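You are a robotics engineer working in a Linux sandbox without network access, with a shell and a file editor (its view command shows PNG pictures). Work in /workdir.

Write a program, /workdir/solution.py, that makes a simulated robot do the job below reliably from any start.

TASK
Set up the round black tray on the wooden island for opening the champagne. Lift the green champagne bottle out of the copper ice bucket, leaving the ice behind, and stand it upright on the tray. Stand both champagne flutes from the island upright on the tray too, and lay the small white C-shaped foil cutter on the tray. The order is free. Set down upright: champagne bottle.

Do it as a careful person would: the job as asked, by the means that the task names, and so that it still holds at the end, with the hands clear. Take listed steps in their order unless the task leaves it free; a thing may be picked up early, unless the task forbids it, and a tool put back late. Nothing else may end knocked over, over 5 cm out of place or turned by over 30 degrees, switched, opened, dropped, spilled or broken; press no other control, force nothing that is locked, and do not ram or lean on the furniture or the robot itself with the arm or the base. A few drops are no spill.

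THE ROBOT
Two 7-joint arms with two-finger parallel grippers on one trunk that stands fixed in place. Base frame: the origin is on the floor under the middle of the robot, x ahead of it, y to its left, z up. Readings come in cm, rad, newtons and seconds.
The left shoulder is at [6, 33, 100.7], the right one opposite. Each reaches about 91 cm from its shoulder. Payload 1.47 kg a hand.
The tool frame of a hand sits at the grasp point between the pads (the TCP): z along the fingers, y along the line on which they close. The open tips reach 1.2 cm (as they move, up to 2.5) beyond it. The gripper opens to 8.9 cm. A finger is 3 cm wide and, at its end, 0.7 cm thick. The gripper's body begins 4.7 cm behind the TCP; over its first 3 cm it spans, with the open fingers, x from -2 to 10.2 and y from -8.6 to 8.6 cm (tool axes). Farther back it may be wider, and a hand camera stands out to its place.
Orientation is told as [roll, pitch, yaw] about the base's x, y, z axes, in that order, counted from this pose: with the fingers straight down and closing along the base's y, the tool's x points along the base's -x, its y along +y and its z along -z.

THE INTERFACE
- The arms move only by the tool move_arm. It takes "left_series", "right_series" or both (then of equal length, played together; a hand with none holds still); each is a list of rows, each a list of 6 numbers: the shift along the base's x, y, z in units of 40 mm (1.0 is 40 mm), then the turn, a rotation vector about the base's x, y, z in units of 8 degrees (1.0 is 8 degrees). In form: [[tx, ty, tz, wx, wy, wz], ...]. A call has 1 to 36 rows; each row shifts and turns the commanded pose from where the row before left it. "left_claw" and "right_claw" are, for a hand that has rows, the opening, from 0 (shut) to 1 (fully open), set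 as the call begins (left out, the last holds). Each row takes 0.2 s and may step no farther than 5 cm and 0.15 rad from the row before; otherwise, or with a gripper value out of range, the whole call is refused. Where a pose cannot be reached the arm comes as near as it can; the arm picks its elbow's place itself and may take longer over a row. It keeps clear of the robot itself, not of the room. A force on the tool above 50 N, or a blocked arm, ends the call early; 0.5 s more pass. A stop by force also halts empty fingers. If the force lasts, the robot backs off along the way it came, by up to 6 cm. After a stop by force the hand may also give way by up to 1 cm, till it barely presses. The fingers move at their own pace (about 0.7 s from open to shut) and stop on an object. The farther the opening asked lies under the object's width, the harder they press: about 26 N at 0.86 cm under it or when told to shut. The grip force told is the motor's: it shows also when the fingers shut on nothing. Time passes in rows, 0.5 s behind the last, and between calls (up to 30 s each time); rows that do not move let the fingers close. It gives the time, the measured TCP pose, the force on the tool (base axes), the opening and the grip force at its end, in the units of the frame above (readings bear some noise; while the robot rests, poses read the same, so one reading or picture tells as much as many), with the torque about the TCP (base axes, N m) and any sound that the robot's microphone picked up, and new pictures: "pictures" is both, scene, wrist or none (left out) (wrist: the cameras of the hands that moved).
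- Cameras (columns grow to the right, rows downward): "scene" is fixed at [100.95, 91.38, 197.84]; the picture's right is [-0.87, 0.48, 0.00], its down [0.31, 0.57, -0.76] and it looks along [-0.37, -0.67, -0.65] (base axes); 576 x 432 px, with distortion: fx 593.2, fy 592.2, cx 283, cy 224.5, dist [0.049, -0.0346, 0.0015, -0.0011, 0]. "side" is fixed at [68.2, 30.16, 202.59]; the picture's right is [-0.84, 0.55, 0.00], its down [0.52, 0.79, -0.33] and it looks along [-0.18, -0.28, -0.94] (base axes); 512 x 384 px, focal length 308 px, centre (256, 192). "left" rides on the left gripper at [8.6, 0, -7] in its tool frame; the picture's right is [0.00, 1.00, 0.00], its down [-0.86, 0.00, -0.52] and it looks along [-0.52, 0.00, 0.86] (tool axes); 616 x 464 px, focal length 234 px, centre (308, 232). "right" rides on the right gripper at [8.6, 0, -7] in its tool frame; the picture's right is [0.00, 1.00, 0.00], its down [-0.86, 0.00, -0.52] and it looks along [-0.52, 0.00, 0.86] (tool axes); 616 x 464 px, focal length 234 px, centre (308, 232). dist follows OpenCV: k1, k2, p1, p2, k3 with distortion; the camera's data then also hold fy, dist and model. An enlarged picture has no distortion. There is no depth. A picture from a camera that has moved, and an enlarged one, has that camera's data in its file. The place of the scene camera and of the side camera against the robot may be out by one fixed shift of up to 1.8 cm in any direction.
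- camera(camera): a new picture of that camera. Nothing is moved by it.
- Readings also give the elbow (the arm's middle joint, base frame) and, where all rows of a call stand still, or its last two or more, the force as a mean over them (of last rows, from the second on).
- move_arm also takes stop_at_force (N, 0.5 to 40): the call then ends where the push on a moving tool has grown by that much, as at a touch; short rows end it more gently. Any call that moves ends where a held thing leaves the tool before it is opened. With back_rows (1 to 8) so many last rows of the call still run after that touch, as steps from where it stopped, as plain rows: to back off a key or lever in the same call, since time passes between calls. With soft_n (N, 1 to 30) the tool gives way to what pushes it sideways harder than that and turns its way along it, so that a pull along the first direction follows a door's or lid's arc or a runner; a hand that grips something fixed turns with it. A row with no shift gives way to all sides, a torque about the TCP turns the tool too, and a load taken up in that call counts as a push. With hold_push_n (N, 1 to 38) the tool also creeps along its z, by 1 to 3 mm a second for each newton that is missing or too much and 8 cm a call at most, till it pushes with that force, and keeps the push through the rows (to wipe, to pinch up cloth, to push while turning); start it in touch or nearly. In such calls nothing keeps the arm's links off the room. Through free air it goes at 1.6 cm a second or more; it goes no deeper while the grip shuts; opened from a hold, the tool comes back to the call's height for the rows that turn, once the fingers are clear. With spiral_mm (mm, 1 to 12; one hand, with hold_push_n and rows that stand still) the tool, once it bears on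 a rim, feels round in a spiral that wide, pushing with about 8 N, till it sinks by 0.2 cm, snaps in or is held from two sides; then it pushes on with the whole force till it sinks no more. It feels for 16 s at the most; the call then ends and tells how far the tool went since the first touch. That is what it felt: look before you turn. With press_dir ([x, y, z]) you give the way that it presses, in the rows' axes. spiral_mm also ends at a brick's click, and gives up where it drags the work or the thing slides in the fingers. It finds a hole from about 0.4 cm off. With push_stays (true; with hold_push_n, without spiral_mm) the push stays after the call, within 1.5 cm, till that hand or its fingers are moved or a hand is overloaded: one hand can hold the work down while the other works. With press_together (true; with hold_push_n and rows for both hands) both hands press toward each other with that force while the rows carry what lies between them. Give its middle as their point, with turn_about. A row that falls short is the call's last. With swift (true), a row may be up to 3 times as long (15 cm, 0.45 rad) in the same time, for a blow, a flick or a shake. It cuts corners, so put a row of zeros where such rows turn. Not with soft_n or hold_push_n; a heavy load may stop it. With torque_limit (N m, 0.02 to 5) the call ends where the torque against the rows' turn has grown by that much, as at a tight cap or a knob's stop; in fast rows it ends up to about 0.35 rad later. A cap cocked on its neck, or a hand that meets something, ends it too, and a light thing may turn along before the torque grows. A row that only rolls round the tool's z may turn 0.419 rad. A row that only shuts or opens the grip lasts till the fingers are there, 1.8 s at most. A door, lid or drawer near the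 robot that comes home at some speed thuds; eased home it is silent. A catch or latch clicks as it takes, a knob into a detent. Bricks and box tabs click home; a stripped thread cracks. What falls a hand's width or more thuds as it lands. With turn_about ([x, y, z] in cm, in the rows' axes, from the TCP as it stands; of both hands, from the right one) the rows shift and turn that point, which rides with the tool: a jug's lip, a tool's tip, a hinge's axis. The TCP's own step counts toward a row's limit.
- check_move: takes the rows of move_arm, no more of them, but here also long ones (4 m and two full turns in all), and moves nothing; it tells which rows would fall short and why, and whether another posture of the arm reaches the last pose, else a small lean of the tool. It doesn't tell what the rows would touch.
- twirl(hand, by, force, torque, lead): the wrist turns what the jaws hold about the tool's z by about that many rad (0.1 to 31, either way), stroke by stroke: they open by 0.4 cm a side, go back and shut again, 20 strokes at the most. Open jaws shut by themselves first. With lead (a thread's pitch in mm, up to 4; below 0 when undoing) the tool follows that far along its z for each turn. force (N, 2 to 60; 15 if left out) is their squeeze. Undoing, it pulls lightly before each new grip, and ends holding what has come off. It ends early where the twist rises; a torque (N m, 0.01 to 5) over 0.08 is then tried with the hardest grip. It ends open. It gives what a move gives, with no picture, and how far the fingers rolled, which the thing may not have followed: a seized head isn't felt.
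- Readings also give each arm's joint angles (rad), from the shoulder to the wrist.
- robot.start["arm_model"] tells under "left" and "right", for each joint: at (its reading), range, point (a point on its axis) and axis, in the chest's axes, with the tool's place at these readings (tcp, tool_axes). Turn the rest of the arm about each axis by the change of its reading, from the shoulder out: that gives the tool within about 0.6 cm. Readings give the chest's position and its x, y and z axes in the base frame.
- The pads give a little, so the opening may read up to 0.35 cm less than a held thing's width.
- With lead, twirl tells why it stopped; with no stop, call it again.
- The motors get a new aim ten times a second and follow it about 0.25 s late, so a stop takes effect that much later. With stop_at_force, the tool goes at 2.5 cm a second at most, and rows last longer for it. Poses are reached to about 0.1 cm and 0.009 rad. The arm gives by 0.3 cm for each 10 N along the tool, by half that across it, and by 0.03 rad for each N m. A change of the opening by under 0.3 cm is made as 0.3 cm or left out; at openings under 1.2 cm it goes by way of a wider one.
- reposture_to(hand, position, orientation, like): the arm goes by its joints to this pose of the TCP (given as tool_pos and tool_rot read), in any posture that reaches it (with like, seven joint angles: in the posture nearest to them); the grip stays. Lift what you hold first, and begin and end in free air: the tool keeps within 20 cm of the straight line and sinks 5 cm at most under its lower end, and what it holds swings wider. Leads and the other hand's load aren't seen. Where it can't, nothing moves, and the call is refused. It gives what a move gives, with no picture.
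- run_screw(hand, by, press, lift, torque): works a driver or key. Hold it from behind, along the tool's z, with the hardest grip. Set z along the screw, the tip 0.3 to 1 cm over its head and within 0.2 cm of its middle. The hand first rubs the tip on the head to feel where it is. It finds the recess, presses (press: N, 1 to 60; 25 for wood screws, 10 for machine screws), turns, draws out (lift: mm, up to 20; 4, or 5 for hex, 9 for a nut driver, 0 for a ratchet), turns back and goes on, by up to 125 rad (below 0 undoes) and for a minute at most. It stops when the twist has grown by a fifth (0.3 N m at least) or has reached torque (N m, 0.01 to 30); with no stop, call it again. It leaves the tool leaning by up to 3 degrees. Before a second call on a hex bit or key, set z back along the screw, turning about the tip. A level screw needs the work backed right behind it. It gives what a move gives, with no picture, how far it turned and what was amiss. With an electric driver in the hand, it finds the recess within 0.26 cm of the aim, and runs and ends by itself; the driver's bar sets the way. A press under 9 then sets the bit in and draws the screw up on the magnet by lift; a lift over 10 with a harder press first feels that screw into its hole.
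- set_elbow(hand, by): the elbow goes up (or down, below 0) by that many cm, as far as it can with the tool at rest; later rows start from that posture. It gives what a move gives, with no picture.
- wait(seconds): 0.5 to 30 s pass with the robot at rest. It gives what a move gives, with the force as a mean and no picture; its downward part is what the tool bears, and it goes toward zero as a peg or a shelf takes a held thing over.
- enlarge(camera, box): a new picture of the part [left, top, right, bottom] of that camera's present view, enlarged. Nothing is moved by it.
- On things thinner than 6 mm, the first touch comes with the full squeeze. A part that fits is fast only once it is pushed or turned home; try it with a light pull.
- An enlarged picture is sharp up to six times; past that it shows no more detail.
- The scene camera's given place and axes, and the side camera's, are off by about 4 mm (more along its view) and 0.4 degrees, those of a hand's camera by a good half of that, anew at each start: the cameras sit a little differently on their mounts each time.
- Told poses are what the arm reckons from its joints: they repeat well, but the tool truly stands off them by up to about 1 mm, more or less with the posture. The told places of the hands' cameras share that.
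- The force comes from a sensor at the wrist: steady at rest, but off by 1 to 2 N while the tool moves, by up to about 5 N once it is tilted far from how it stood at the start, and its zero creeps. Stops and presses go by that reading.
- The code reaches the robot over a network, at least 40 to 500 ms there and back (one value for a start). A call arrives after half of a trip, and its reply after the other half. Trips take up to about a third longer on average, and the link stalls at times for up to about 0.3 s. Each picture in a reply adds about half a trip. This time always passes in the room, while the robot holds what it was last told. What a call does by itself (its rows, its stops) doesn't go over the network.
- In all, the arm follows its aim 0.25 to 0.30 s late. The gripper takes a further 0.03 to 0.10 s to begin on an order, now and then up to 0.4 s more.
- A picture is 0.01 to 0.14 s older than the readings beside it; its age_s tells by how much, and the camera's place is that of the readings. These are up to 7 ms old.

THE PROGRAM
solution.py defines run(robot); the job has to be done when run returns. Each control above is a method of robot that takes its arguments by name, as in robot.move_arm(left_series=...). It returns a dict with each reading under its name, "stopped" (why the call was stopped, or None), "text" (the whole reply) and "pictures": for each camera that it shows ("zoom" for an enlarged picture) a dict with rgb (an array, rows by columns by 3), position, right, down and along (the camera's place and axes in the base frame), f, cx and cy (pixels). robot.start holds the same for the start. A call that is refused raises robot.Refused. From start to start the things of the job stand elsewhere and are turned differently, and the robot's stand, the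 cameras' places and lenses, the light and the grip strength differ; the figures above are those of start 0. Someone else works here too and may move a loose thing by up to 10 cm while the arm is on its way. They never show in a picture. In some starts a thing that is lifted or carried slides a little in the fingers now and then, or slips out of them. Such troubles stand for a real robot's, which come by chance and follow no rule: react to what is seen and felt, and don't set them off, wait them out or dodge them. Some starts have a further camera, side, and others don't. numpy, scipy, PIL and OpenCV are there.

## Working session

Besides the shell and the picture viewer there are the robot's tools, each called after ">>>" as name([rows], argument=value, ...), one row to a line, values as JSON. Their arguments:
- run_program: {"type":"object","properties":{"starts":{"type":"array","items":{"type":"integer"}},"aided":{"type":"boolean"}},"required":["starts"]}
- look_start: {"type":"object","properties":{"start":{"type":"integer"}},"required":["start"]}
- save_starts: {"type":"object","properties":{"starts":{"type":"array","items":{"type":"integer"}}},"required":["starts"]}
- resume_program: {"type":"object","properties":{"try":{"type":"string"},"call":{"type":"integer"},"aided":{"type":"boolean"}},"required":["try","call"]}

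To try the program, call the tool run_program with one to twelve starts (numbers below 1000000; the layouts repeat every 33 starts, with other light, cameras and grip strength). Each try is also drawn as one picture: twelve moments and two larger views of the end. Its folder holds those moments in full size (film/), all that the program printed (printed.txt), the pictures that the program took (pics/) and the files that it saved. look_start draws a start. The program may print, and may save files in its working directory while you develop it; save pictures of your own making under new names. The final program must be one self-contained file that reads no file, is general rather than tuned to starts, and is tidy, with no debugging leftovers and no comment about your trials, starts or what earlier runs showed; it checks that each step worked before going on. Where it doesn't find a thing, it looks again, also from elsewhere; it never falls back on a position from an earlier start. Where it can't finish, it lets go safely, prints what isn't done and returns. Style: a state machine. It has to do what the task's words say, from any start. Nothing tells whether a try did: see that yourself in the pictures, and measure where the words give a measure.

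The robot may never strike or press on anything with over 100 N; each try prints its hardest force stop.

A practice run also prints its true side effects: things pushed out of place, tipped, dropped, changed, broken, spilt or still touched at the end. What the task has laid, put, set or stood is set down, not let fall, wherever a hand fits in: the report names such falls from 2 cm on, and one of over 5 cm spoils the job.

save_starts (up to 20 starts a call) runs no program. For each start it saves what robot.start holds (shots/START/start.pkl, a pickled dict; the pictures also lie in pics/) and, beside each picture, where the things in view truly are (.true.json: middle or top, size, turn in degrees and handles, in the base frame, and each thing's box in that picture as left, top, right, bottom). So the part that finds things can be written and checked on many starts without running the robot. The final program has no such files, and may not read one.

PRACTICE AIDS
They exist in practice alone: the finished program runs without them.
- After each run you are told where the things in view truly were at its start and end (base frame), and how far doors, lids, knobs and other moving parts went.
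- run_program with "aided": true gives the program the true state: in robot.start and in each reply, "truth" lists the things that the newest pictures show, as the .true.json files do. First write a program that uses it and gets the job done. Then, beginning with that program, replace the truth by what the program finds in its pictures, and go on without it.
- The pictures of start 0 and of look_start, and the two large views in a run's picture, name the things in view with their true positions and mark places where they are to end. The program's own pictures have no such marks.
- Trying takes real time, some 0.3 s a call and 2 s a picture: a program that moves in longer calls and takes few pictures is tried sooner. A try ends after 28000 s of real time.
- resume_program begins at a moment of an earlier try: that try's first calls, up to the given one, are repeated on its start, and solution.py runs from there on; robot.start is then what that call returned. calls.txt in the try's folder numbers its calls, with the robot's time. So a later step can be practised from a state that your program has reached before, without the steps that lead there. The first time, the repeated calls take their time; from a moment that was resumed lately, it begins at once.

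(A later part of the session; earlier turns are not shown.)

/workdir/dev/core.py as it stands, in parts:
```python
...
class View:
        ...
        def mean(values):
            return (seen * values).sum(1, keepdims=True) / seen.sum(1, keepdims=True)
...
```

>>> run_program(starts=[1,2,4,5,6,7,8,9,10,11,12,13], aided=true)

```text
start 1: the program ran to its end; ended at 242 s after 159 calls; force stops 0; side effects: none; picture: runs/013_start1/film.png
truly, at the start (base frame, cm): champagne bottle middle [57.0, -39.0, 112.0], turned 90.0 degrees; round tray middle [69.0, 0.0, 89.2], turned 90.0 degrees; foil cutter middle [54.5, 24.0, 88.6], turned -65.0 degrees; champagne flute middle [54.7, 41.0, 102.3], turned 3.0 degrees; champagne flute middle [87.6, 37.7, 102.3], turned 33.0 degrees; right bucket ring handle middle [58.0, -27.2, 103.3], turned to 0.1 degrees (shut 0.0, open 150.0); foil hood middle [57.6, -38.9, 127.3], turned 90.0 degrees; foil cutter jaw middle [51.6, 23.1, 88.6], turned to -0.0 degrees (shut 0.0, open 22.0); ice cube middle [56.0, -32.8, 94.8], turned -169.0 degrees; copper ice bucket middle [57.2, -39.3, 99.3], turned 86.0 degrees; ice cube middle [60.4, -33.7, 94.4], turned 155.0 degrees
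truly, at the end (base frame, cm): champagne bottle middle [66.8, -8.9, 103.4], turned 110.0 degrees; round tray middle [69.0, 0.0, 89.2], turned 90.0 degrees; foil cutter middle [60.5, 3.1, 89.0], turned -99.0 degrees; champagne flute middle [78.9, 0.5, 102.7], turned -53.0 degrees; champagne flute middle [71.3, 10.3, 102.7], turned 11.0 degrees; right bucket ring handle middle [58.0, -27.2, 103.3], turned to 0.1 degrees (shut 0.0, open 150.0); foil hood middle [67.2, -8.7, 118.7], turned 110.0 degrees; left bucket ring handle middle [56.3, -51.5, 103.3], turned to -0.1 degrees (shut 0.0, open 150.0)
truly, parts that move: right bucket ring handle turns from 0 (shut) to 150 (open) degrees: 0.1 at the start, 0.1 to 0.1 on the way, 0.1 at the end; foil cutter jaw turns from 0 (shut) to 22 (open) degrees: -0 at the start, -0 to -0 on the way, -0 at the end; left bucket ring handle turns from 0 (shut) to 150 (open) degrees: -0.1 at the start, -0.1 to -0.1 on the way, -0.1 at the end; right island drawer slides from 0 (shut) to 330 (open) mm: 0 at the start, 0 to 0 on the way, 0 at the end
['The tray is set up.']

start 2: the program ran to its end; ended at 264 s after 167 calls; force stops 0; side effects: none; picture: runs/013_start2/film.png
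truly, at the start (base frame, cm): champagne bottle middle [57.1, -39.0, 112.0], turned 90.0 degrees; round tray middle [69.0, 0.0, 89.2], turned 90.0 degrees; foil cutter middle [47.3, 23.5, 88.6], turned 134.0 degrees; champagne flute middle [76.5, 33.9, 102.3], turned 105.0 degrees; champagne flute middle [64.7, 41.0, 102.3], turned -59.0 degrees; foil hood middle [57.6, -38.9, 127.3], turned 90.0 degrees; right bucket ring handle middle [58.0, -27.2, 103.3], turned to 0.1 degrees (shut 0.0, open 150.0)
truly, at the end (base frame, cm): champagne bottle middle [66.9, -9.2, 103.4], turned 109.0 degrees; round tray middle [69.0, 0.0, 89.2], turned 90.0 degrees; foil cutter middle [59.6, 1.1, 89.0], turned -175.0 degrees; champagne flute middle [71.1, 9.6, 102.7], turned 85.0 degrees; champagne flute middle [78.8, -0.1, 102.7], turned -109.0 degrees; right bucket ring handle middle [58.0, -27.2, 103.3], turned to 0.1 degrees (shut 0.0, open 150.0); foil hood middle [67.3, -9.0, 118.7], turned 109.0 degrees
truly, parts that move: right bucket ring handle turns from 0 (shut) to 150 (open) degrees: 0.1 at the start, 0.1 to 0.1 on the way, 0.1 at the end; left bucket ring handle turns from 0 (shut) to 150 (open) degrees: -0.1 at the start, -0.1 to -0.1 on the way, -0.1 at the end; foil cutter jaw turns from 0 (shut) to 22 (open) degrees: -0 at the start, -0 to -0 on the way, -0 at the end; right island drawer slides from 0 (shut) to 330 (open) mm: 0 at the start, 0 to 0 on the way, 0 at the end
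['The tray is set up.'] moved@cutter close_in; cutter close_in->choose

start 4: the program ran to its end; ended at 276 s after 172 calls; force stops 0; side effects: none; picture: runs/013_start4/film.png
truly, at the start (base frame, cm): champagne bottle middle [57.1, -39.0, 112.0], turned 90.0 degrees; round tray middle [69.0, 0.0, 89.2], turned 90.0 degrees; foil cutter middle [47.2, 5.8, 88.6], turned -1.0 degrees; champagne flute middle [52.8, 34.5, 102.3], turned -99.0 degrees; champagne flute middle [67.4, 23.9, 102.3], turned 101.0 degrees; foil cutter jaw middle [46.8, 2.8, 88.6], turned to -0.0 degrees (shut 0.0, open 22.0); foil hood middle [57.6, -38.9, 127.3], turned 90.0 degrees; right bucket ring handle middle [58.0, -27.2, 103.3], turned to 0.1 degrees (shut 0.0, open 150.0)
truly, at the end (base frame, cm): champagne bottle middle [66.5, -8.6, 103.4], turned 110.0 degrees; round tray middle [69.0, 0.0, 89.2], turned 90.0 degrees; foil cutter middle [58.3, 3.5, 89.0], turned -5.0 degrees; champagne flute middle [78.6, 0.3, 102.7], turned -134.0 degrees; champagne flute middle [70.9, 10.0, 102.7], turned 90.0 degrees; right bucket ring handle middle [58.0, -27.2, 103.3], turned to 0.1 degrees (shut 0.0, open 150.0); foil hood middle [66.9, -8.3, 118.7], turned 110.0 degrees; left bucket ring handle middle [56.3, -51.5, 103.3], turned to -0.1 degrees (shut 0.0, open 150.0)
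truly, parts that move: foil cutter jaw turns from 0 (shut) to 22 (open) degrees: -0 at the start, -0 to -0 on the way, -0 at the end; right bucket ring handle turns from 0 (shut) to 150 (open) degrees: 0.1 at the start, 0.1 to 0.1 on the way, 0.1 at the end; left bucket ring handle turns from 0 (shut) to 150 (open) degrees: -0.1 at the start, -0.1 to -0.1 on the way, -0.1 at the end; right island drawer slides from 0 (shut) to 330 (open) mm: 0 at the start, 0 to 0 on the way, 0 at the end
['The tray is set up.'] flute put_back

start 5: the program ran to its end; ended at 277 s after 171 calls; force stops 0; side effects: none; picture: runs/013_start5/film.png
truly, at the start (base frame, cm): champagne bottle middle [57.1, -44.0, 112.0], turned 90.0 degrees; round tray middle [69.0, -5.0, 89.2], turned 90.0 degrees; foil cutter middle [49.8, 9.3, 88.6], turned 90.0 degrees; champagne flute middle [51.2, 35.0, 102.3], turned -89.0 degrees; champagne flute middle [66.7, 33.9, 102.3], turned -133.0 degrees; foil cutter jaw middle [52.8, 8.9, 88.6], turned to -0.0 degrees (shut 0.0, open 22.0); right bucket ring handle middle [58.0, -32.2, 103.3], turned to 0.1 degrees (shut 0.0, open 150.0); foil hood middle [57.6, -43.9, 127.3], turned 90.0 degrees
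truly, at the end (base frame, cm): champagne bottle middle [66.0, -14.4, 103.4], turned 121.0 degrees; round tray middle [69.0, -5.0, 89.2], turned 90.0 degrees; foil cutter middle [58.6, -1.3, 89.0], turned -10.0 degrees; champagne flute middle [78.9, -5.1, 102.7], turned -136.0 degrees; champagne flute middle [71.6, 4.5, 102.7], turned -158.0 degrees; foil hood middle [66.3, -14.1, 118.7], turned 121.0 degrees; right bucket ring handle middle [58.0, -32.2, 103.3], turned to 0.1 degrees (shut 0.0, open 150.0)
truly, parts that move: foil cutter jaw turns from 0 (shut) to 22 (open) degrees: -0 at the start, -0 to -0 on the way, -0 at the end; right bucket ring handle turns from 0 (shut) to 150 (open) degrees: 0.1 at the start, 0.1 to 0.1 on the way, 0.1 at the end; left bucket ring handle turns from 0 (shut) to 150 (open) degrees: -0.1 at the start, -0.1 to -0.1 on the way, -0.1 at the end; right island drawer slides from 0 (shut) to 330 (open) mm: 0 at the start, 0 to 0 on the way, 0 at the end
['The tray is set up.'] cutter close_in->choose; moved@cutter approach

start 6: the program ran to its end; ended at 282 s after 180 calls; force stops 0; side effects: none; picture: runs/013_start6/film.png
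truly, at the start (base frame, cm): champagne bottle middle [57.1, -39.0, 112.0], turned 90.0 degrees; round tray middle [69.0, 0.0, 89.2], turned 90.0 degrees; foil cutter middle [51.4, 36.9, 88.6], turned -1.0 degrees; champagne flute middle [63.6, 39.1, 102.3], turned -15.0 degrees; champagne flute middle [78.1, 30.9, 102.3], turned -138.0 degrees; foil hood middle [57.6, -38.9, 127.3], turned 90.0 degrees; right bucket ring handle middle [58.0, -27.2, 103.3], turned to 0.1 degrees (shut 0.0, open 150.0); foil cutter jaw middle [51.0, 33.9, 88.6], turned to -0.0 degrees (shut 0.0, open 22.0)
truly, at the end (base frame, cm): champagne bottle middle [66.5, -8.9, 103.4], turned 110.0 degrees; round tray middle [69.0, 0.0, 89.2], turned 90.0 degrees; foil cutter middle [58.1, 3.6, 89.0], turned -6.0 degrees; champagne flute middle [78.4, 0.6, 102.7], turned -78.0 degrees; champagne flute middle [70.9, 10.3, 102.7], turned -156.0 degrees; right bucket ring handle middle [58.0, -27.2, 103.3], turned to 0.1 degrees (shut 0.0, open 150.0); foil hood middle [66.9, -8.7, 118.7], turned 110.0 degrees
truly, parts that move: right bucket ring handle turns from 0 (shut) to 150 (open) degrees: 0.1 at the start, 0.1 to 0.1 on the way, 0.1 at the end; foil cutter jaw turns from 0 (shut) to 22 (open) degrees: -0 at the start, -0 to -0 on the way, -0 at the end; left bucket ring handle turns from 0 (shut) to 150 (open) degrees: -0.1 at the start, -0.1 to -0.1 on the way, -0.1 at the end; right island drawer slides from 0 (shut) to 330 (open) mm: 0 at the start, 0 to 0 on the way, 0 at the end
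['The tray is set up.'] flute put_back

start 7: the program ran to its end; ended at 218 s after 156 calls; force stops 0; side effects: none; picture: runs/013_start7/film.png
truly, at the start (base frame, cm): champagne bottle middle [52.1, -39.0, 112.0], turned 90.0 degrees; round tray middle [64.0, 0.0, 89.2], turned 90.0 degrees; foil cutter middle [42.9, 29.6, 88.6], turned -84.0 degrees; champagne flute middle [57.4, 25.8, 102.3], turned 113.0 degrees; champagne flute middle [77.2, 31.5, 102.3], turned 141.0 degrees; right bucket ring handle middle [53.1, -27.2, 103.3], turned to 0.1 degrees (shut 0.0, open 150.0); foil hood middle [52.6, -38.9, 127.3], turned 90.0 degrees; foil cutter jaw middle [39.9, 29.7, 88.5], turned to -0.0 degrees (shut 0.0, open 22.0)
truly, at the end (base frame, cm): champagne bottle middle [61.3, -9.4, 103.4], turned 120.0 degrees; round tray middle [64.0, 0.0, 89.2], turned 90.0 degrees; foil cutter middle [54.0, 3.3, 89.0], turned 0.0 degrees; champagne flute middle [74.2, -0.4, 102.7], turned 78.0 degrees; champagne flute middle [67.0, 9.7, 102.7], turned 116.0 degrees; foil hood middle [61.7, -9.1, 118.7], turned 120.0 degrees; right bucket ring handle middle [53.1, -27.2, 103.3], turned to 0.1 degrees (shut 0.0, open 150.0); copper ice bucket middle [52.2, -39.3, 99.3], turned 86.0 degrees; ice cube middle [47.9, -35.1, 94.8], turned -168.0 degrees
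truly, parts that move: right bucket ring handle turns from 0 (shut) to 150 (open) degrees: 0.1 at the start, 0.1 to 0.1 on the way, 0.1 at the end; foil cutter jaw turns from 0 (shut) to 22 (open) degrees: -0 at the start, -0 to -0 on the way, -0 at the end; left bucket ring handle turns from 0 (shut) to 150 (open) degrees: -0.1 at the start, -0.1 to -0.1 on the way, -0.1 at the end; right island drawer slides from 0 (shut) to 330 (open) mm: 0 at the start, 0 to 0 on the way, 0 at the end
['The tray is set up.']

start 8: the program ran to its end; ended at 246 s after 176 calls; force stops 0; side effects: none; picture: runs/013_start8/film.png
truly, at the start (base frame, cm): champagne bottle middle [62.1, -39.0, 112.0], turned 90.0 degrees; round tray middle [74.0, 0.0, 89.2], turned 90.0 degrees; foil cutter middle [52.6, 24.7, 88.6], turned -15.0 degrees; champagne flute middle [60.9, 40.8, 102.3], turned 80.0 degrees; champagne flute middle [83.9, 27.7, 102.3], turned 31.0 degrees; foil hood middle [62.6, -38.9, 127.3], turned 90.0 degrees; right bucket ring handle middle [63.0, -27.2, 103.3], turned to 0.1 degrees (shut 0.0, open 150.0)
truly, at the end (base frame, cm): champagne bottle middle [71.8, -9.1, 103.4], turned 107.0 degrees; round tray middle [74.0, 0.0, 89.2], turned 90.0 degrees; foil cutter middle [62.9, 2.7, 89.0], turned 24.0 degrees; champagne flute middle [78.4, 8.4, 102.7], turned 43.0 degrees; champagne flute middle [69.8, 8.0, 102.7], turned 31.0 degrees; right bucket ring handle middle [63.0, -27.2, 103.3], turned to 0.1 degrees (shut 0.0, open 150.0); ice cube middle [57.8, -35.1, 94.8], turned -169.0 degrees; ice cube middle [56.0, -39.1, 93.6], turned 99.0 degrees
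truly, parts that move: right bucket ring handle turns from 0 (shut) to 150 (open) degrees: 0.1 at the start, 0.1 to 0.1 on the way, 0.1 at the end; foil cutter jaw turns from 0 (shut) to 22 (open) degrees: -0 at the start, -0 to -0 on the way, -0 at the end; right island drawer slides from 0 (shut) to 330 (open) mm: 0 at the start, 0 to 0 on the way, 0 at the end; left bucket ring handle turns from 0 (shut) to 150 (open) degrees: -0.1 at the start, -0.1 to -0.1 on the way, -0.1 at the end
['Trouble in survey: the left hand fell short', 'Trouble in survey: the left hand fell short', 'Trouble in survey: the left hand fell short', 'The tray is set up.'] flute put_back; flute recover; flute put_back; flute recover; flute recover; flute recover; flute recover; flute recover; flute recover; flute recover; flute recover

start 9: the program ran to its end; ended at 208 s after 157 calls; force stops 0; side effects: none; picture: runs/013_start9/film.png
truly, at the start (base frame, cm): champagne bottle middle [57.1, -44.0, 112.0], turned 90.0 degrees; round tray middle [69.0, -5.0, 89.2], turned 90.0 degrees; foil cutter middle [62.1, 27.8, 88.6], turned -53.0 degrees; champagne flute middle [51.2, 22.8, 102.3], turned -61.0 degrees; champagne flute middle [73.4, 33.5, 102.3], turned 50.0 degrees; foil cutter jaw middle [59.5, 26.4, 88.6], turned to -0.0 degrees (shut 0.0, open 22.0); foil hood middle [57.6, -43.9, 127.3], turned 90.0 degrees; right bucket ring handle middle [58.0, -32.2, 103.3], turned to 0.1 degrees (shut 0.0, open 150.0)
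truly, at the end (base frame, cm): champagne bottle middle [66.7, -13.6, 103.4], turned 120.0 degrees; round tray middle [69.0, -5.0, 89.2], turned 90.0 degrees; foil cutter middle [60.6, -1.2, 89.0], turned -103.0 degrees; champagne flute middle [78.1, -5.5, 102.7], turned -94.0 degrees; champagne flute middle [71.7, 4.9, 102.7], turned 25.0 degrees; foil hood middle [67.1, -13.3, 118.7], turned 120.0 degrees; right bucket ring handle middle [58.0, -32.2, 103.3], turned to 0.1 degrees (shut 0.0, open 150.0)
truly, parts that move: foil cutter jaw turns from 0 (shut) to 22 (open) degrees: -0 at the start, -0 to -0 on the way, -0 at the end; right bucket ring handle turns from 0 (shut) to 150 (open) degrees: 0.1 at the start, 0.1 to 0.1 on the way, 0.1 at the end; left bucket ring handle turns from 0 (shut) to 150 (open) degrees: -0.1 at the start, -0.1 to -0.1 on the way, -0.1 at the end
['The tray is set up.']

start 10: the program ran to its end; ended at 318 s after 231 calls; force stops 0; side effects: none; picture: runs/013_start10/film.png
truly, at the start (base frame, cm): champagne bottle middle [52.1, -44.0, 112.0], turned 90.0 degrees; round tray middle [64.0, -5.0, 89.2], turned 90.0 degrees; foil cutter middle [56.4, 21.7, 88.6], turned 137.0 degrees; champagne flute middle [57.3, 31.7, 102.3], turned -129.0 degrees; champagne flute middle [89.8, 16.4, 102.3], turned -109.0 degrees; right bucket ring handle middle [53.0, -32.2, 103.3], turned to 0.1 degrees (shut 0.0, open 150.0); foil hood middle [52.6, -43.9, 127.3], turned 90.0 degrees; ice cube middle [51.0, -37.8, 94.8], turned -169.0 degrees; ice cube middle [47.9, -40.1, 94.8], turned -169.0 degrees; copper ice bucket middle [52.2, -44.3, 99.3], turned 86.0 degrees; ice cube middle [55.4, -38.7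, 94.4], turned 155.0 degrees; ice cube middle [46.0, -44.1, 93.6], turned 99.0 degrees; foil cutter jaw middle [58.7, 23.6, 88.6], turned to -0.0 degrees (shut 0.0, open 22.0)
truly, at the end (base frame, cm): champagne bottle middle [60.7, -14.0, 103.4], turned 131.0 degrees; round tray middle [64.0, -5.0, 89.2], turned 90.0 degrees; foil cutter middle [55.0, -2.8, 89.0], turned 180.0 degrees; champagne flute middle [72.9, -5.9, 102.7], turned -176.0 degrees; champagne flute middle [67.1, 4.3, 102.7], turned -123.0 degrees; foil hood middle [61.0, -13.6, 118.7], turned 131.0 degrees; right bucket ring handle middle [53.0, -32.2, 103.3], turned to 0.1 degrees (shut 0.0, open 150.0); copper ice bucket middle [52.2, -44.3, 99.3], turned 86.0 degrees
truly, parts that move: right bucket ring handle turns from 0 (shut) to 150 (open) degrees: 0.1 at the start, 0.1 to 0.1 on the way, 0.1 at the end; foil cutter jaw turns from 0 (shut) to 22 (open) degrees: -0 at the start, -0 to -0 on the way, -0 at the end; left bucket ring handle turns from 0 (shut) to 150 (open) degrees: -0.1 at the start, -0.1 to -0.1 on the way, -0.1 at the end
['The tray is set up.'] flute put_back; flute put_back; flute put_back; flute put_back

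start 11: the program ran to its end; ended at 267 s after 193 calls; force stops 0; side effects: none; picture: runs/013_start11/film.png
truly, at the start (base frame, cm): champagne bottle middle [37.1, -59.0, 112.0], turned 90.0 degrees; round tray middle [49.0, -20.0, 89.2], turned 90.0 degrees; foil cutter middle [33.9, 2.3, 88.6], turned -102.0 degrees; champagne flute middle [31.6, 16.9, 102.3], turned -99.0 degrees; champagne flute middle [70.5, 15.2, 102.3], turned -36.0 degrees; right bucket ring handle middle [38.0, -47.2, 103.3], turned to 0.1 degrees (shut 0.0, open 150.0); foil hood middle [37.6, -58.9, 127.3], turned 90.0 degrees; foil cutter jaw middle [31.1, 3.4, 88.6], turned to -0.0 degrees (shut 0.0, open 22.0); copper ice bucket middle [37.2, -59.3, 99.3], turned 86.0 degrees
truly, at the end (base frame, cm): champagne bottle middle [42.8, -27.5, 103.4], turned 120.0 degrees; round tray middle [49.0, -20.0, 89.2], turned 90.0 degrees; foil cutter middle [40.6, -12.7, 89.0], turned -55.0 degrees; champagne flute middle [56.9, -23.6, 102.7], turned -136.0 degrees; champagne flute middle [54.7, -11.9, 102.7], turned -63.0 degrees; foil hood middle [43.2, -27.2, 118.7], turned 120.0 degrees; right bucket ring handle middle [38.0, -47.2, 103.3], turned to 0.1 degrees (shut 0.0, open 150.0)
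truly, parts that move: right bucket ring handle turns from 0 (shut) to 150 (open) degrees: 0.1 at the start, 0.1 to 0.1 on the way, 0.1 at the end; foil cutter jaw turns from 0 (shut) to 22 (open) degrees: -0 at the start, -0 to -0 on the way, -0 at the end
['The tray is set up.'] cutter grasp->release; moved@cutter release; cutter put_back; moved@cutter release

start 12: the program ran to its end; ended at 225 s after 157 calls; force stops 0; side effects: none; picture: runs/013_start12/film.png
truly, at the start (base frame, cm): champagne bottle middle [57.1, -44.0, 112.0], turned 90.0 degrees; round tray middle [69.0, -5.0, 89.2], turned 90.0 degrees; foil cutter middle [47.5, 8.7, 88.6], turned 72.0 degrees; champagne flute middle [67.2, 34.4, 102.3], turned 170.0 degrees; champagne flute middle [94.7, 24.8, 102.3], turned -127.0 degrees; foil hood middle [57.6, -43.9, 127.3], turned 90.0 degrees; right bucket ring handle middle [58.0, -32.2, 103.3], turned to 0.1 degrees (shut 0.0, open 150.0)
truly, at the end (base frame, cm): champagne bottle middle [66.1, -13.6, 103.4], turned 121.0 degrees; round tray middle [69.0, -5.0, 89.2], turned 90.0 degrees; foil cutter middle [58.2, -2.0, 89.0], turned 79.0 degrees; champagne flute middle [78.8, -4.5, 102.7], turned 124.0 degrees; champagne flute middle [71.5, 4.9, 102.7], turned -146.0 degrees; foil hood middle [66.5, -13.2, 118.7], turned 121.0 degrees; right bucket ring handle middle [58.0, -32.2, 103.3], turned to 0.1 degrees (shut 0.0, open 150.0)
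truly, parts that move: right bucket ring handle turns from 0 (shut) to 150 (open) degrees: 0.1 at the start, 0.1 to 0.1 on the way, 0.1 at the end; left bucket ring handle turns from 0 (shut) to 150 (open) degrees: -0.1 at the start, -0.1 to -0.1 on the way, -0.1 at the end; foil cutter jaw turns from 0 (shut) to 22 (open) degrees: -0 at the start, -0 to -0 on the way, -0 at the end; right island drawer slides from 0 (shut) to 330 (open) mm: 0 at the start, 0 to 0 on the way, 0 at the end
['The tray is set up.']

start 13: the program ran to its end; ended at 270 s after 160 calls; force stops 0; side effects: none; picture: runs/013_start13/film.png
truly, at the start (base frame, cm): champagne bottle middle [62.0, -34.0, 112.0], turned 90.0 degrees; round tray middle [74.0, 5.0, 89.2], turned 90.0 degrees; foil cutter middle [56.9, 27.3, 88.6], turned -170.0 degrees; champagne flute middle [53.8, 35.1, 102.3], turned -93.0 degrees; champagne flute middle [71.6, 44.6, 102.3], turned 107.0 degrees; foil hood middle [62.6, -33.9, 127.3], turned 90.0 degrees; right bucket ring handle middle [63.0, -22.2, 103.3], turned to 0.1 degrees (shut 0.0, open 150.0)
truly, at the end (base frame, cm): champagne bottle middle [72.5, -4.8, 103.4], turned 105.0 degrees; round tray middle [74.0, 5.0, 89.2], turned 90.0 degrees; foil cutter middle [65.0, 5.1, 89.0], turned -170.0 degrees; champagne flute middle [83.9, 4.9, 102.7], turned -134.0 degrees; champagne flute middle [76.1, 14.5, 102.7], turned 82.0 degrees; right bucket ring handle middle [63.0, -22.2, 103.3], turned to 0.1 degrees (shut 0.0, open 150.0); left bucket ring handle middle [61.3, -46.5, 103.3], turned to -0.1 degrees (shut 0.0, open 150.0); copper ice bucket middle [62.2, -34.3, 99.3], turned 86.0 degrees; ice cube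 middle [57.8, -30.1, 94.8], turned -169.0 degrees; ice cube middle [57.1, -37.7, 94.8], turned -170.0 degrees
truly, parts that move: right bucket ring handle turns from 0 (shut) to 150 (open) degrees: 0.1 at the start, 0.1 to 0.1 on the way, 0.1 at the end; left bucket ring handle turns from 0 (shut) to 150 (open) degrees: -0.1 at the start, -0.1 to -0.1 on the way, -0.1 at the end; foil cutter jaw turns from 0 (shut) to 22 (open) degrees: -0 at the start, -0 to -0 on the way, -0 at the end; right island drawer slides from 0 (shut) to 330 (open) mm: 0 at the start, 0 to 0 on the way, 0 at the end
['Trouble in survey: the left hand fell short', 'Trouble in survey: the left hand fell short', 'Trouble in survey: the left hand fell short', 'The tray is set up.'] flute recover; flute recover; flute recover; flute recover; flute recover; flute recover; flute recover; flute recover; flute recover
```

```bash
cd /workdir; cat > dev/stats.py <<'E'
import sys,re,glob,numpy as np
from collections import defaultdict
np.set_printoptions(precision=2,suppress=True,linewidth=200)
num=lambda s:[float(x) for x in re.findall(r'-?\d+\.?\d*(?:e-?\d+)?',s)]
E=defaultdict(list);F=defaultdict(list);S=defaultdict(list);H=defaultdict(list)
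for pat in sys.argv[1:]:
  for d in sorted(glob.glob('/workdir/runs/'+pat)):
    name=d.split('/')[-1]; tag=''; nsur=0
    for l in open(d+'/debug.txt'):
        if l.startswith('STATE'): tag=l[6:].strip()
        if l.startswith('  NOTE') and 'err [' in l:
            kind=l.split('| ')[1].split(' [')[0]; t=tag.split()[-1]
            E[kind,t if tag=='survey' or t!='survey' else 'survey2'].append(num(l.split('err')[1])[:4])
        if l.startswith('  FIT'): F[tag].append((num(l)[-1],name))
        if l.startswith('  SEEK'):
            kind=l.split()[1]; sc=[float(x) for x in re.findall(r'\], (-?[\d.]+)\)',l)]; n=2 if kind=='flute' else 1
            S[kind,'first' if tag=='survey' else 'later'].append((sc[n-1],sc[n] if len(sc)>n else 0,name))
        if l.startswith('  ROUTE'): H[tag].append((num(l)[0],name))
        if l.startswith('  SPOT'): H['spot '+tag].append((num(l.split('hazard')[1])[0],name))
for k,v in sorted(E.items()): v=np.array(v); print('err',k,len(v),'mean',v.mean(0),'max',np.abs(v).max(0))
print('fit',{k:min(v) for k,v in sorted(F.items())})
for k,v in sorted(S.items()): print('seek',k,'true min',min((a,n) for a,b,n in v),'false max',max((b,n) for a,b,n in v))
print('hazard',{k:max(v) for k,v in sorted(H.items())})
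E
python3 dev/stats.py '012_*' '013_*'; for s in 8 13; do grep -n -m1 -B9 "Trouble" runs/013_start$s/debug.txt | cut -c1-260; done
```

```text
err ('bottle', 'close_in') 45 mean [ 0.03 -0.01 -0.    0.  ] max [0.68 0.49 0.39 0.  ]
err ('bottle', 'release') 15 mean [ 0.08 -0.01 -0.01  0.  ] max [0.67 0.31 0.5  0.  ]
err ('bottle', 'survey') 15 mean [-0.    0.04  0.05  0.  ] max [0.45 0.43 0.81 0.  ]
err ('bottle', 'survey2') 14 mean [ 0.12  0.15 -0.05  0.  ] max [0.41 0.4  0.71 0.  ]
err ('flute', 'close_in') 117 mean [0.09 0.17 0.13 0.  ] max [0.48 0.5  0.67 0.  ]
err ('flute', 'release') 39 mean [0.18 0.11 0.01 0.  ] max [0.56 0.47 0.46 0.  ]
err ('flute', 'survey') 30 mean [0.11 0.21 0.03 0.  ] max [0.8  0.53 0.9  0.  ]
err ('flute', 'survey2') 27 mean [ 0.23  0.18 -0.35  0.  ] max [0.6 0.5 1.3 0. ]
err ('foil cutter', 'approach') 1 mean [-0.3  -0.46  0.63  0.01] max [0.3  0.46 0.63 0.01]
err ('foil cutter', 'close_in') 56 mean [ 0.34 -0.11  0.79  0.01] max [0.74 0.66 1.59 0.09]
err ('foil cutter', 'release') 19 mean [0.26 0.08 0.86 0.01] max [0.72 0.69 1.68 0.09]
err ('foil cutter', 'survey') 15 mean [0.13 0.2  0.03 0.  ] max [0.54 0.72 0.9  0.09]
err ('foil cutter', 'survey2') 14 mean [ 0.16  0.25 -0.38 -0.  ] max [0.71 0.65 1.3  0.09]
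err ('tray', 'survey') 15 mean [-0.07  0.22  0.03  0.  ] max [0.46 0.5  0.9  0.  ]
err ('tray', 'survey2') 14 mean [-0.1   0.23  0.02  0.  ] max [0.55 0.5  0.9  0.  ]
fit {'bottle close_in': (0.41, '012_start23'), 'bottle release': (0.61, '013_start10'), 'cutter close_in': (-0.16, '013_start5'), 'cutter release': (0.55, '012_start23'), 'flute carry': (0.27, '013_start10'), 'flute close_in': (0.31, '013_start11'), 'flute grasp': (0.28, '013_start4'), 'flute lift': (0.29, '013_start4'), 'flute release': (0.35, '013_start7')}
seek ('bottle', 'first') true min (0.7, '012_start23') false max (0.4, '013_start11')
seek ('bottle', 'later') true min (1.12, '013_start11') false max (0.34, '013_start11')
seek ('flute', 'first') true min (0.73, '013_start7') false max (0.38, '013_start7')
seek ('flute', 'later') true min (0.34, '013_start7') false max (0.86, '013_start11')
seek ('foil', 'first') true min (0.88, '013_start13') false max (0.35, '013_start4')
seek ('foil', 'later') true min (1.53, '012_start23') false max (0.39, '013_start11')
seek ('tray', 'first') true min (1.99, '013_start13') false max (0.49, '013_start8')
seek ('tray', 'later') true min (1.67, '012_start0') false max (0.62, '013_start1')
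hazard {'bottle approach': (0.2, '013_start7'), 'bottle carry': (0.2, '013_start4'), 'bottle choose': (0.3, '012_start23'), 'cutter approach': (1.9, '013_start9'), 'cutter carry': (0.9, '012_start23'), 'flute approach': (0.9, '012_start23'), 'flute carry': (8.4, '013_start12'), 'flute survey': (0.8, '013_start4'), 'spot bottle carry': (0.1, '012_start23'), 'spot cutter carry': (3.1, '012_start23'), 'spot flute carry': (1.0, '013_start4')}
246-    t=172.3 l p=[75.63, 13.96, 117.44] F=[-0.1, -0.3, -1.4] gap=5.55 g=27.6 q=[ 0.36  0.47 -0.42  1.23 -1.95 -0.51  2.03] el=[ 23.  29. 125.] 
247-    pic 54 left
248-  FIT flute carry 0.58
249-  HANGS flute True slide 0.11 err [ 0.16 -0.03  0.07 -0.    0.  ]
250-    t=174.5 l p=[78.29, 8.84, 117.38] F=[0.2, -0.1, -1.3] gap=5.55 g=27.6 q=[ 0.3   0.92 -0.63  0.42 -1.98 -0.8   2.48] el=[ 32.  28. 115.] ['left hand out of reach, approached as far as the arm can: row 5 (row 5: the arm is stretched; short by 1.3 cm and 
251-    pic 55 left
252-  FIT flute carry 0.48
253-  HANGS flute True slide 0.12 err [ 0.2   0.01  0.1  -0.    1.  ]
254-    t=175.9 l p=[78.31, 8.71, 117.25] F=[0.1, -0.1, -1.5] gap=5.55 g=27.7 q=[ 0.36  0.91 -0.82  0.52 -1.76 -0.83  2.39] el=[ 31.  28. 116.] ['left hand out of reach, approached as far as the arm can: row 1 (row 1: the arm is stretched; short by 0.5 cm and 
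255:Trouble in carry: the left hand fell short
278-    pic 63 left
279-  FIT flute release 0.48
280-  NOTE flute release | flute [76.06 14.8  88.54 -0.44] err [-0.04  0.3   0.14 -0.    0.  ]
281-STATE flute choose
282-STATE flute survey
283-  ROUTE hazard 0.4 [ 58.72  19.78 126.37  -0.24   0.5   47.54  23.3  132.18  -0.22   0.55  36.37  26.83 138.    -0.2    0.6 ]
284-    t=242.1 l p=[36.38, 26.87, 138.06] F=[-0.2, -0.4, 0.1] gap=8.87 g=0.0 q=[ 2.46  0.99 -2.94  1.94  0.74  1.35 -0.55] el=[-10.  18. 121.] 
285-    t=244.0 l p=[35.11, 28.13, 135.38] F=[0.0, -0.1, 0.0] gap=8.87 g=0.1 q=[ 2.42  0.79 -2.9   1.68  0.54  1.7  -0.45] el=[ -6.  21. 125.] ['right hand out of reach, approached as far as the arm can: row 4 (row 4: joint 6 at its end (1 is at the shoulder);
286-    t=244.0 r p=[36.45, -29.92, 136.12] F=[0.8, 0.4, -0.1] gap=8.87 g=0.0 q=[-2.22  0.17  2.62  0.94  2.88 -1.66 -2.98] el=[  8. -35. 130.] ['right hand out of reach, approached as far as the arm can: row 4 (row 4: joint 6 at its end (1 is at the shoulder)
287:Trouble in survey: the left hand fell short
```

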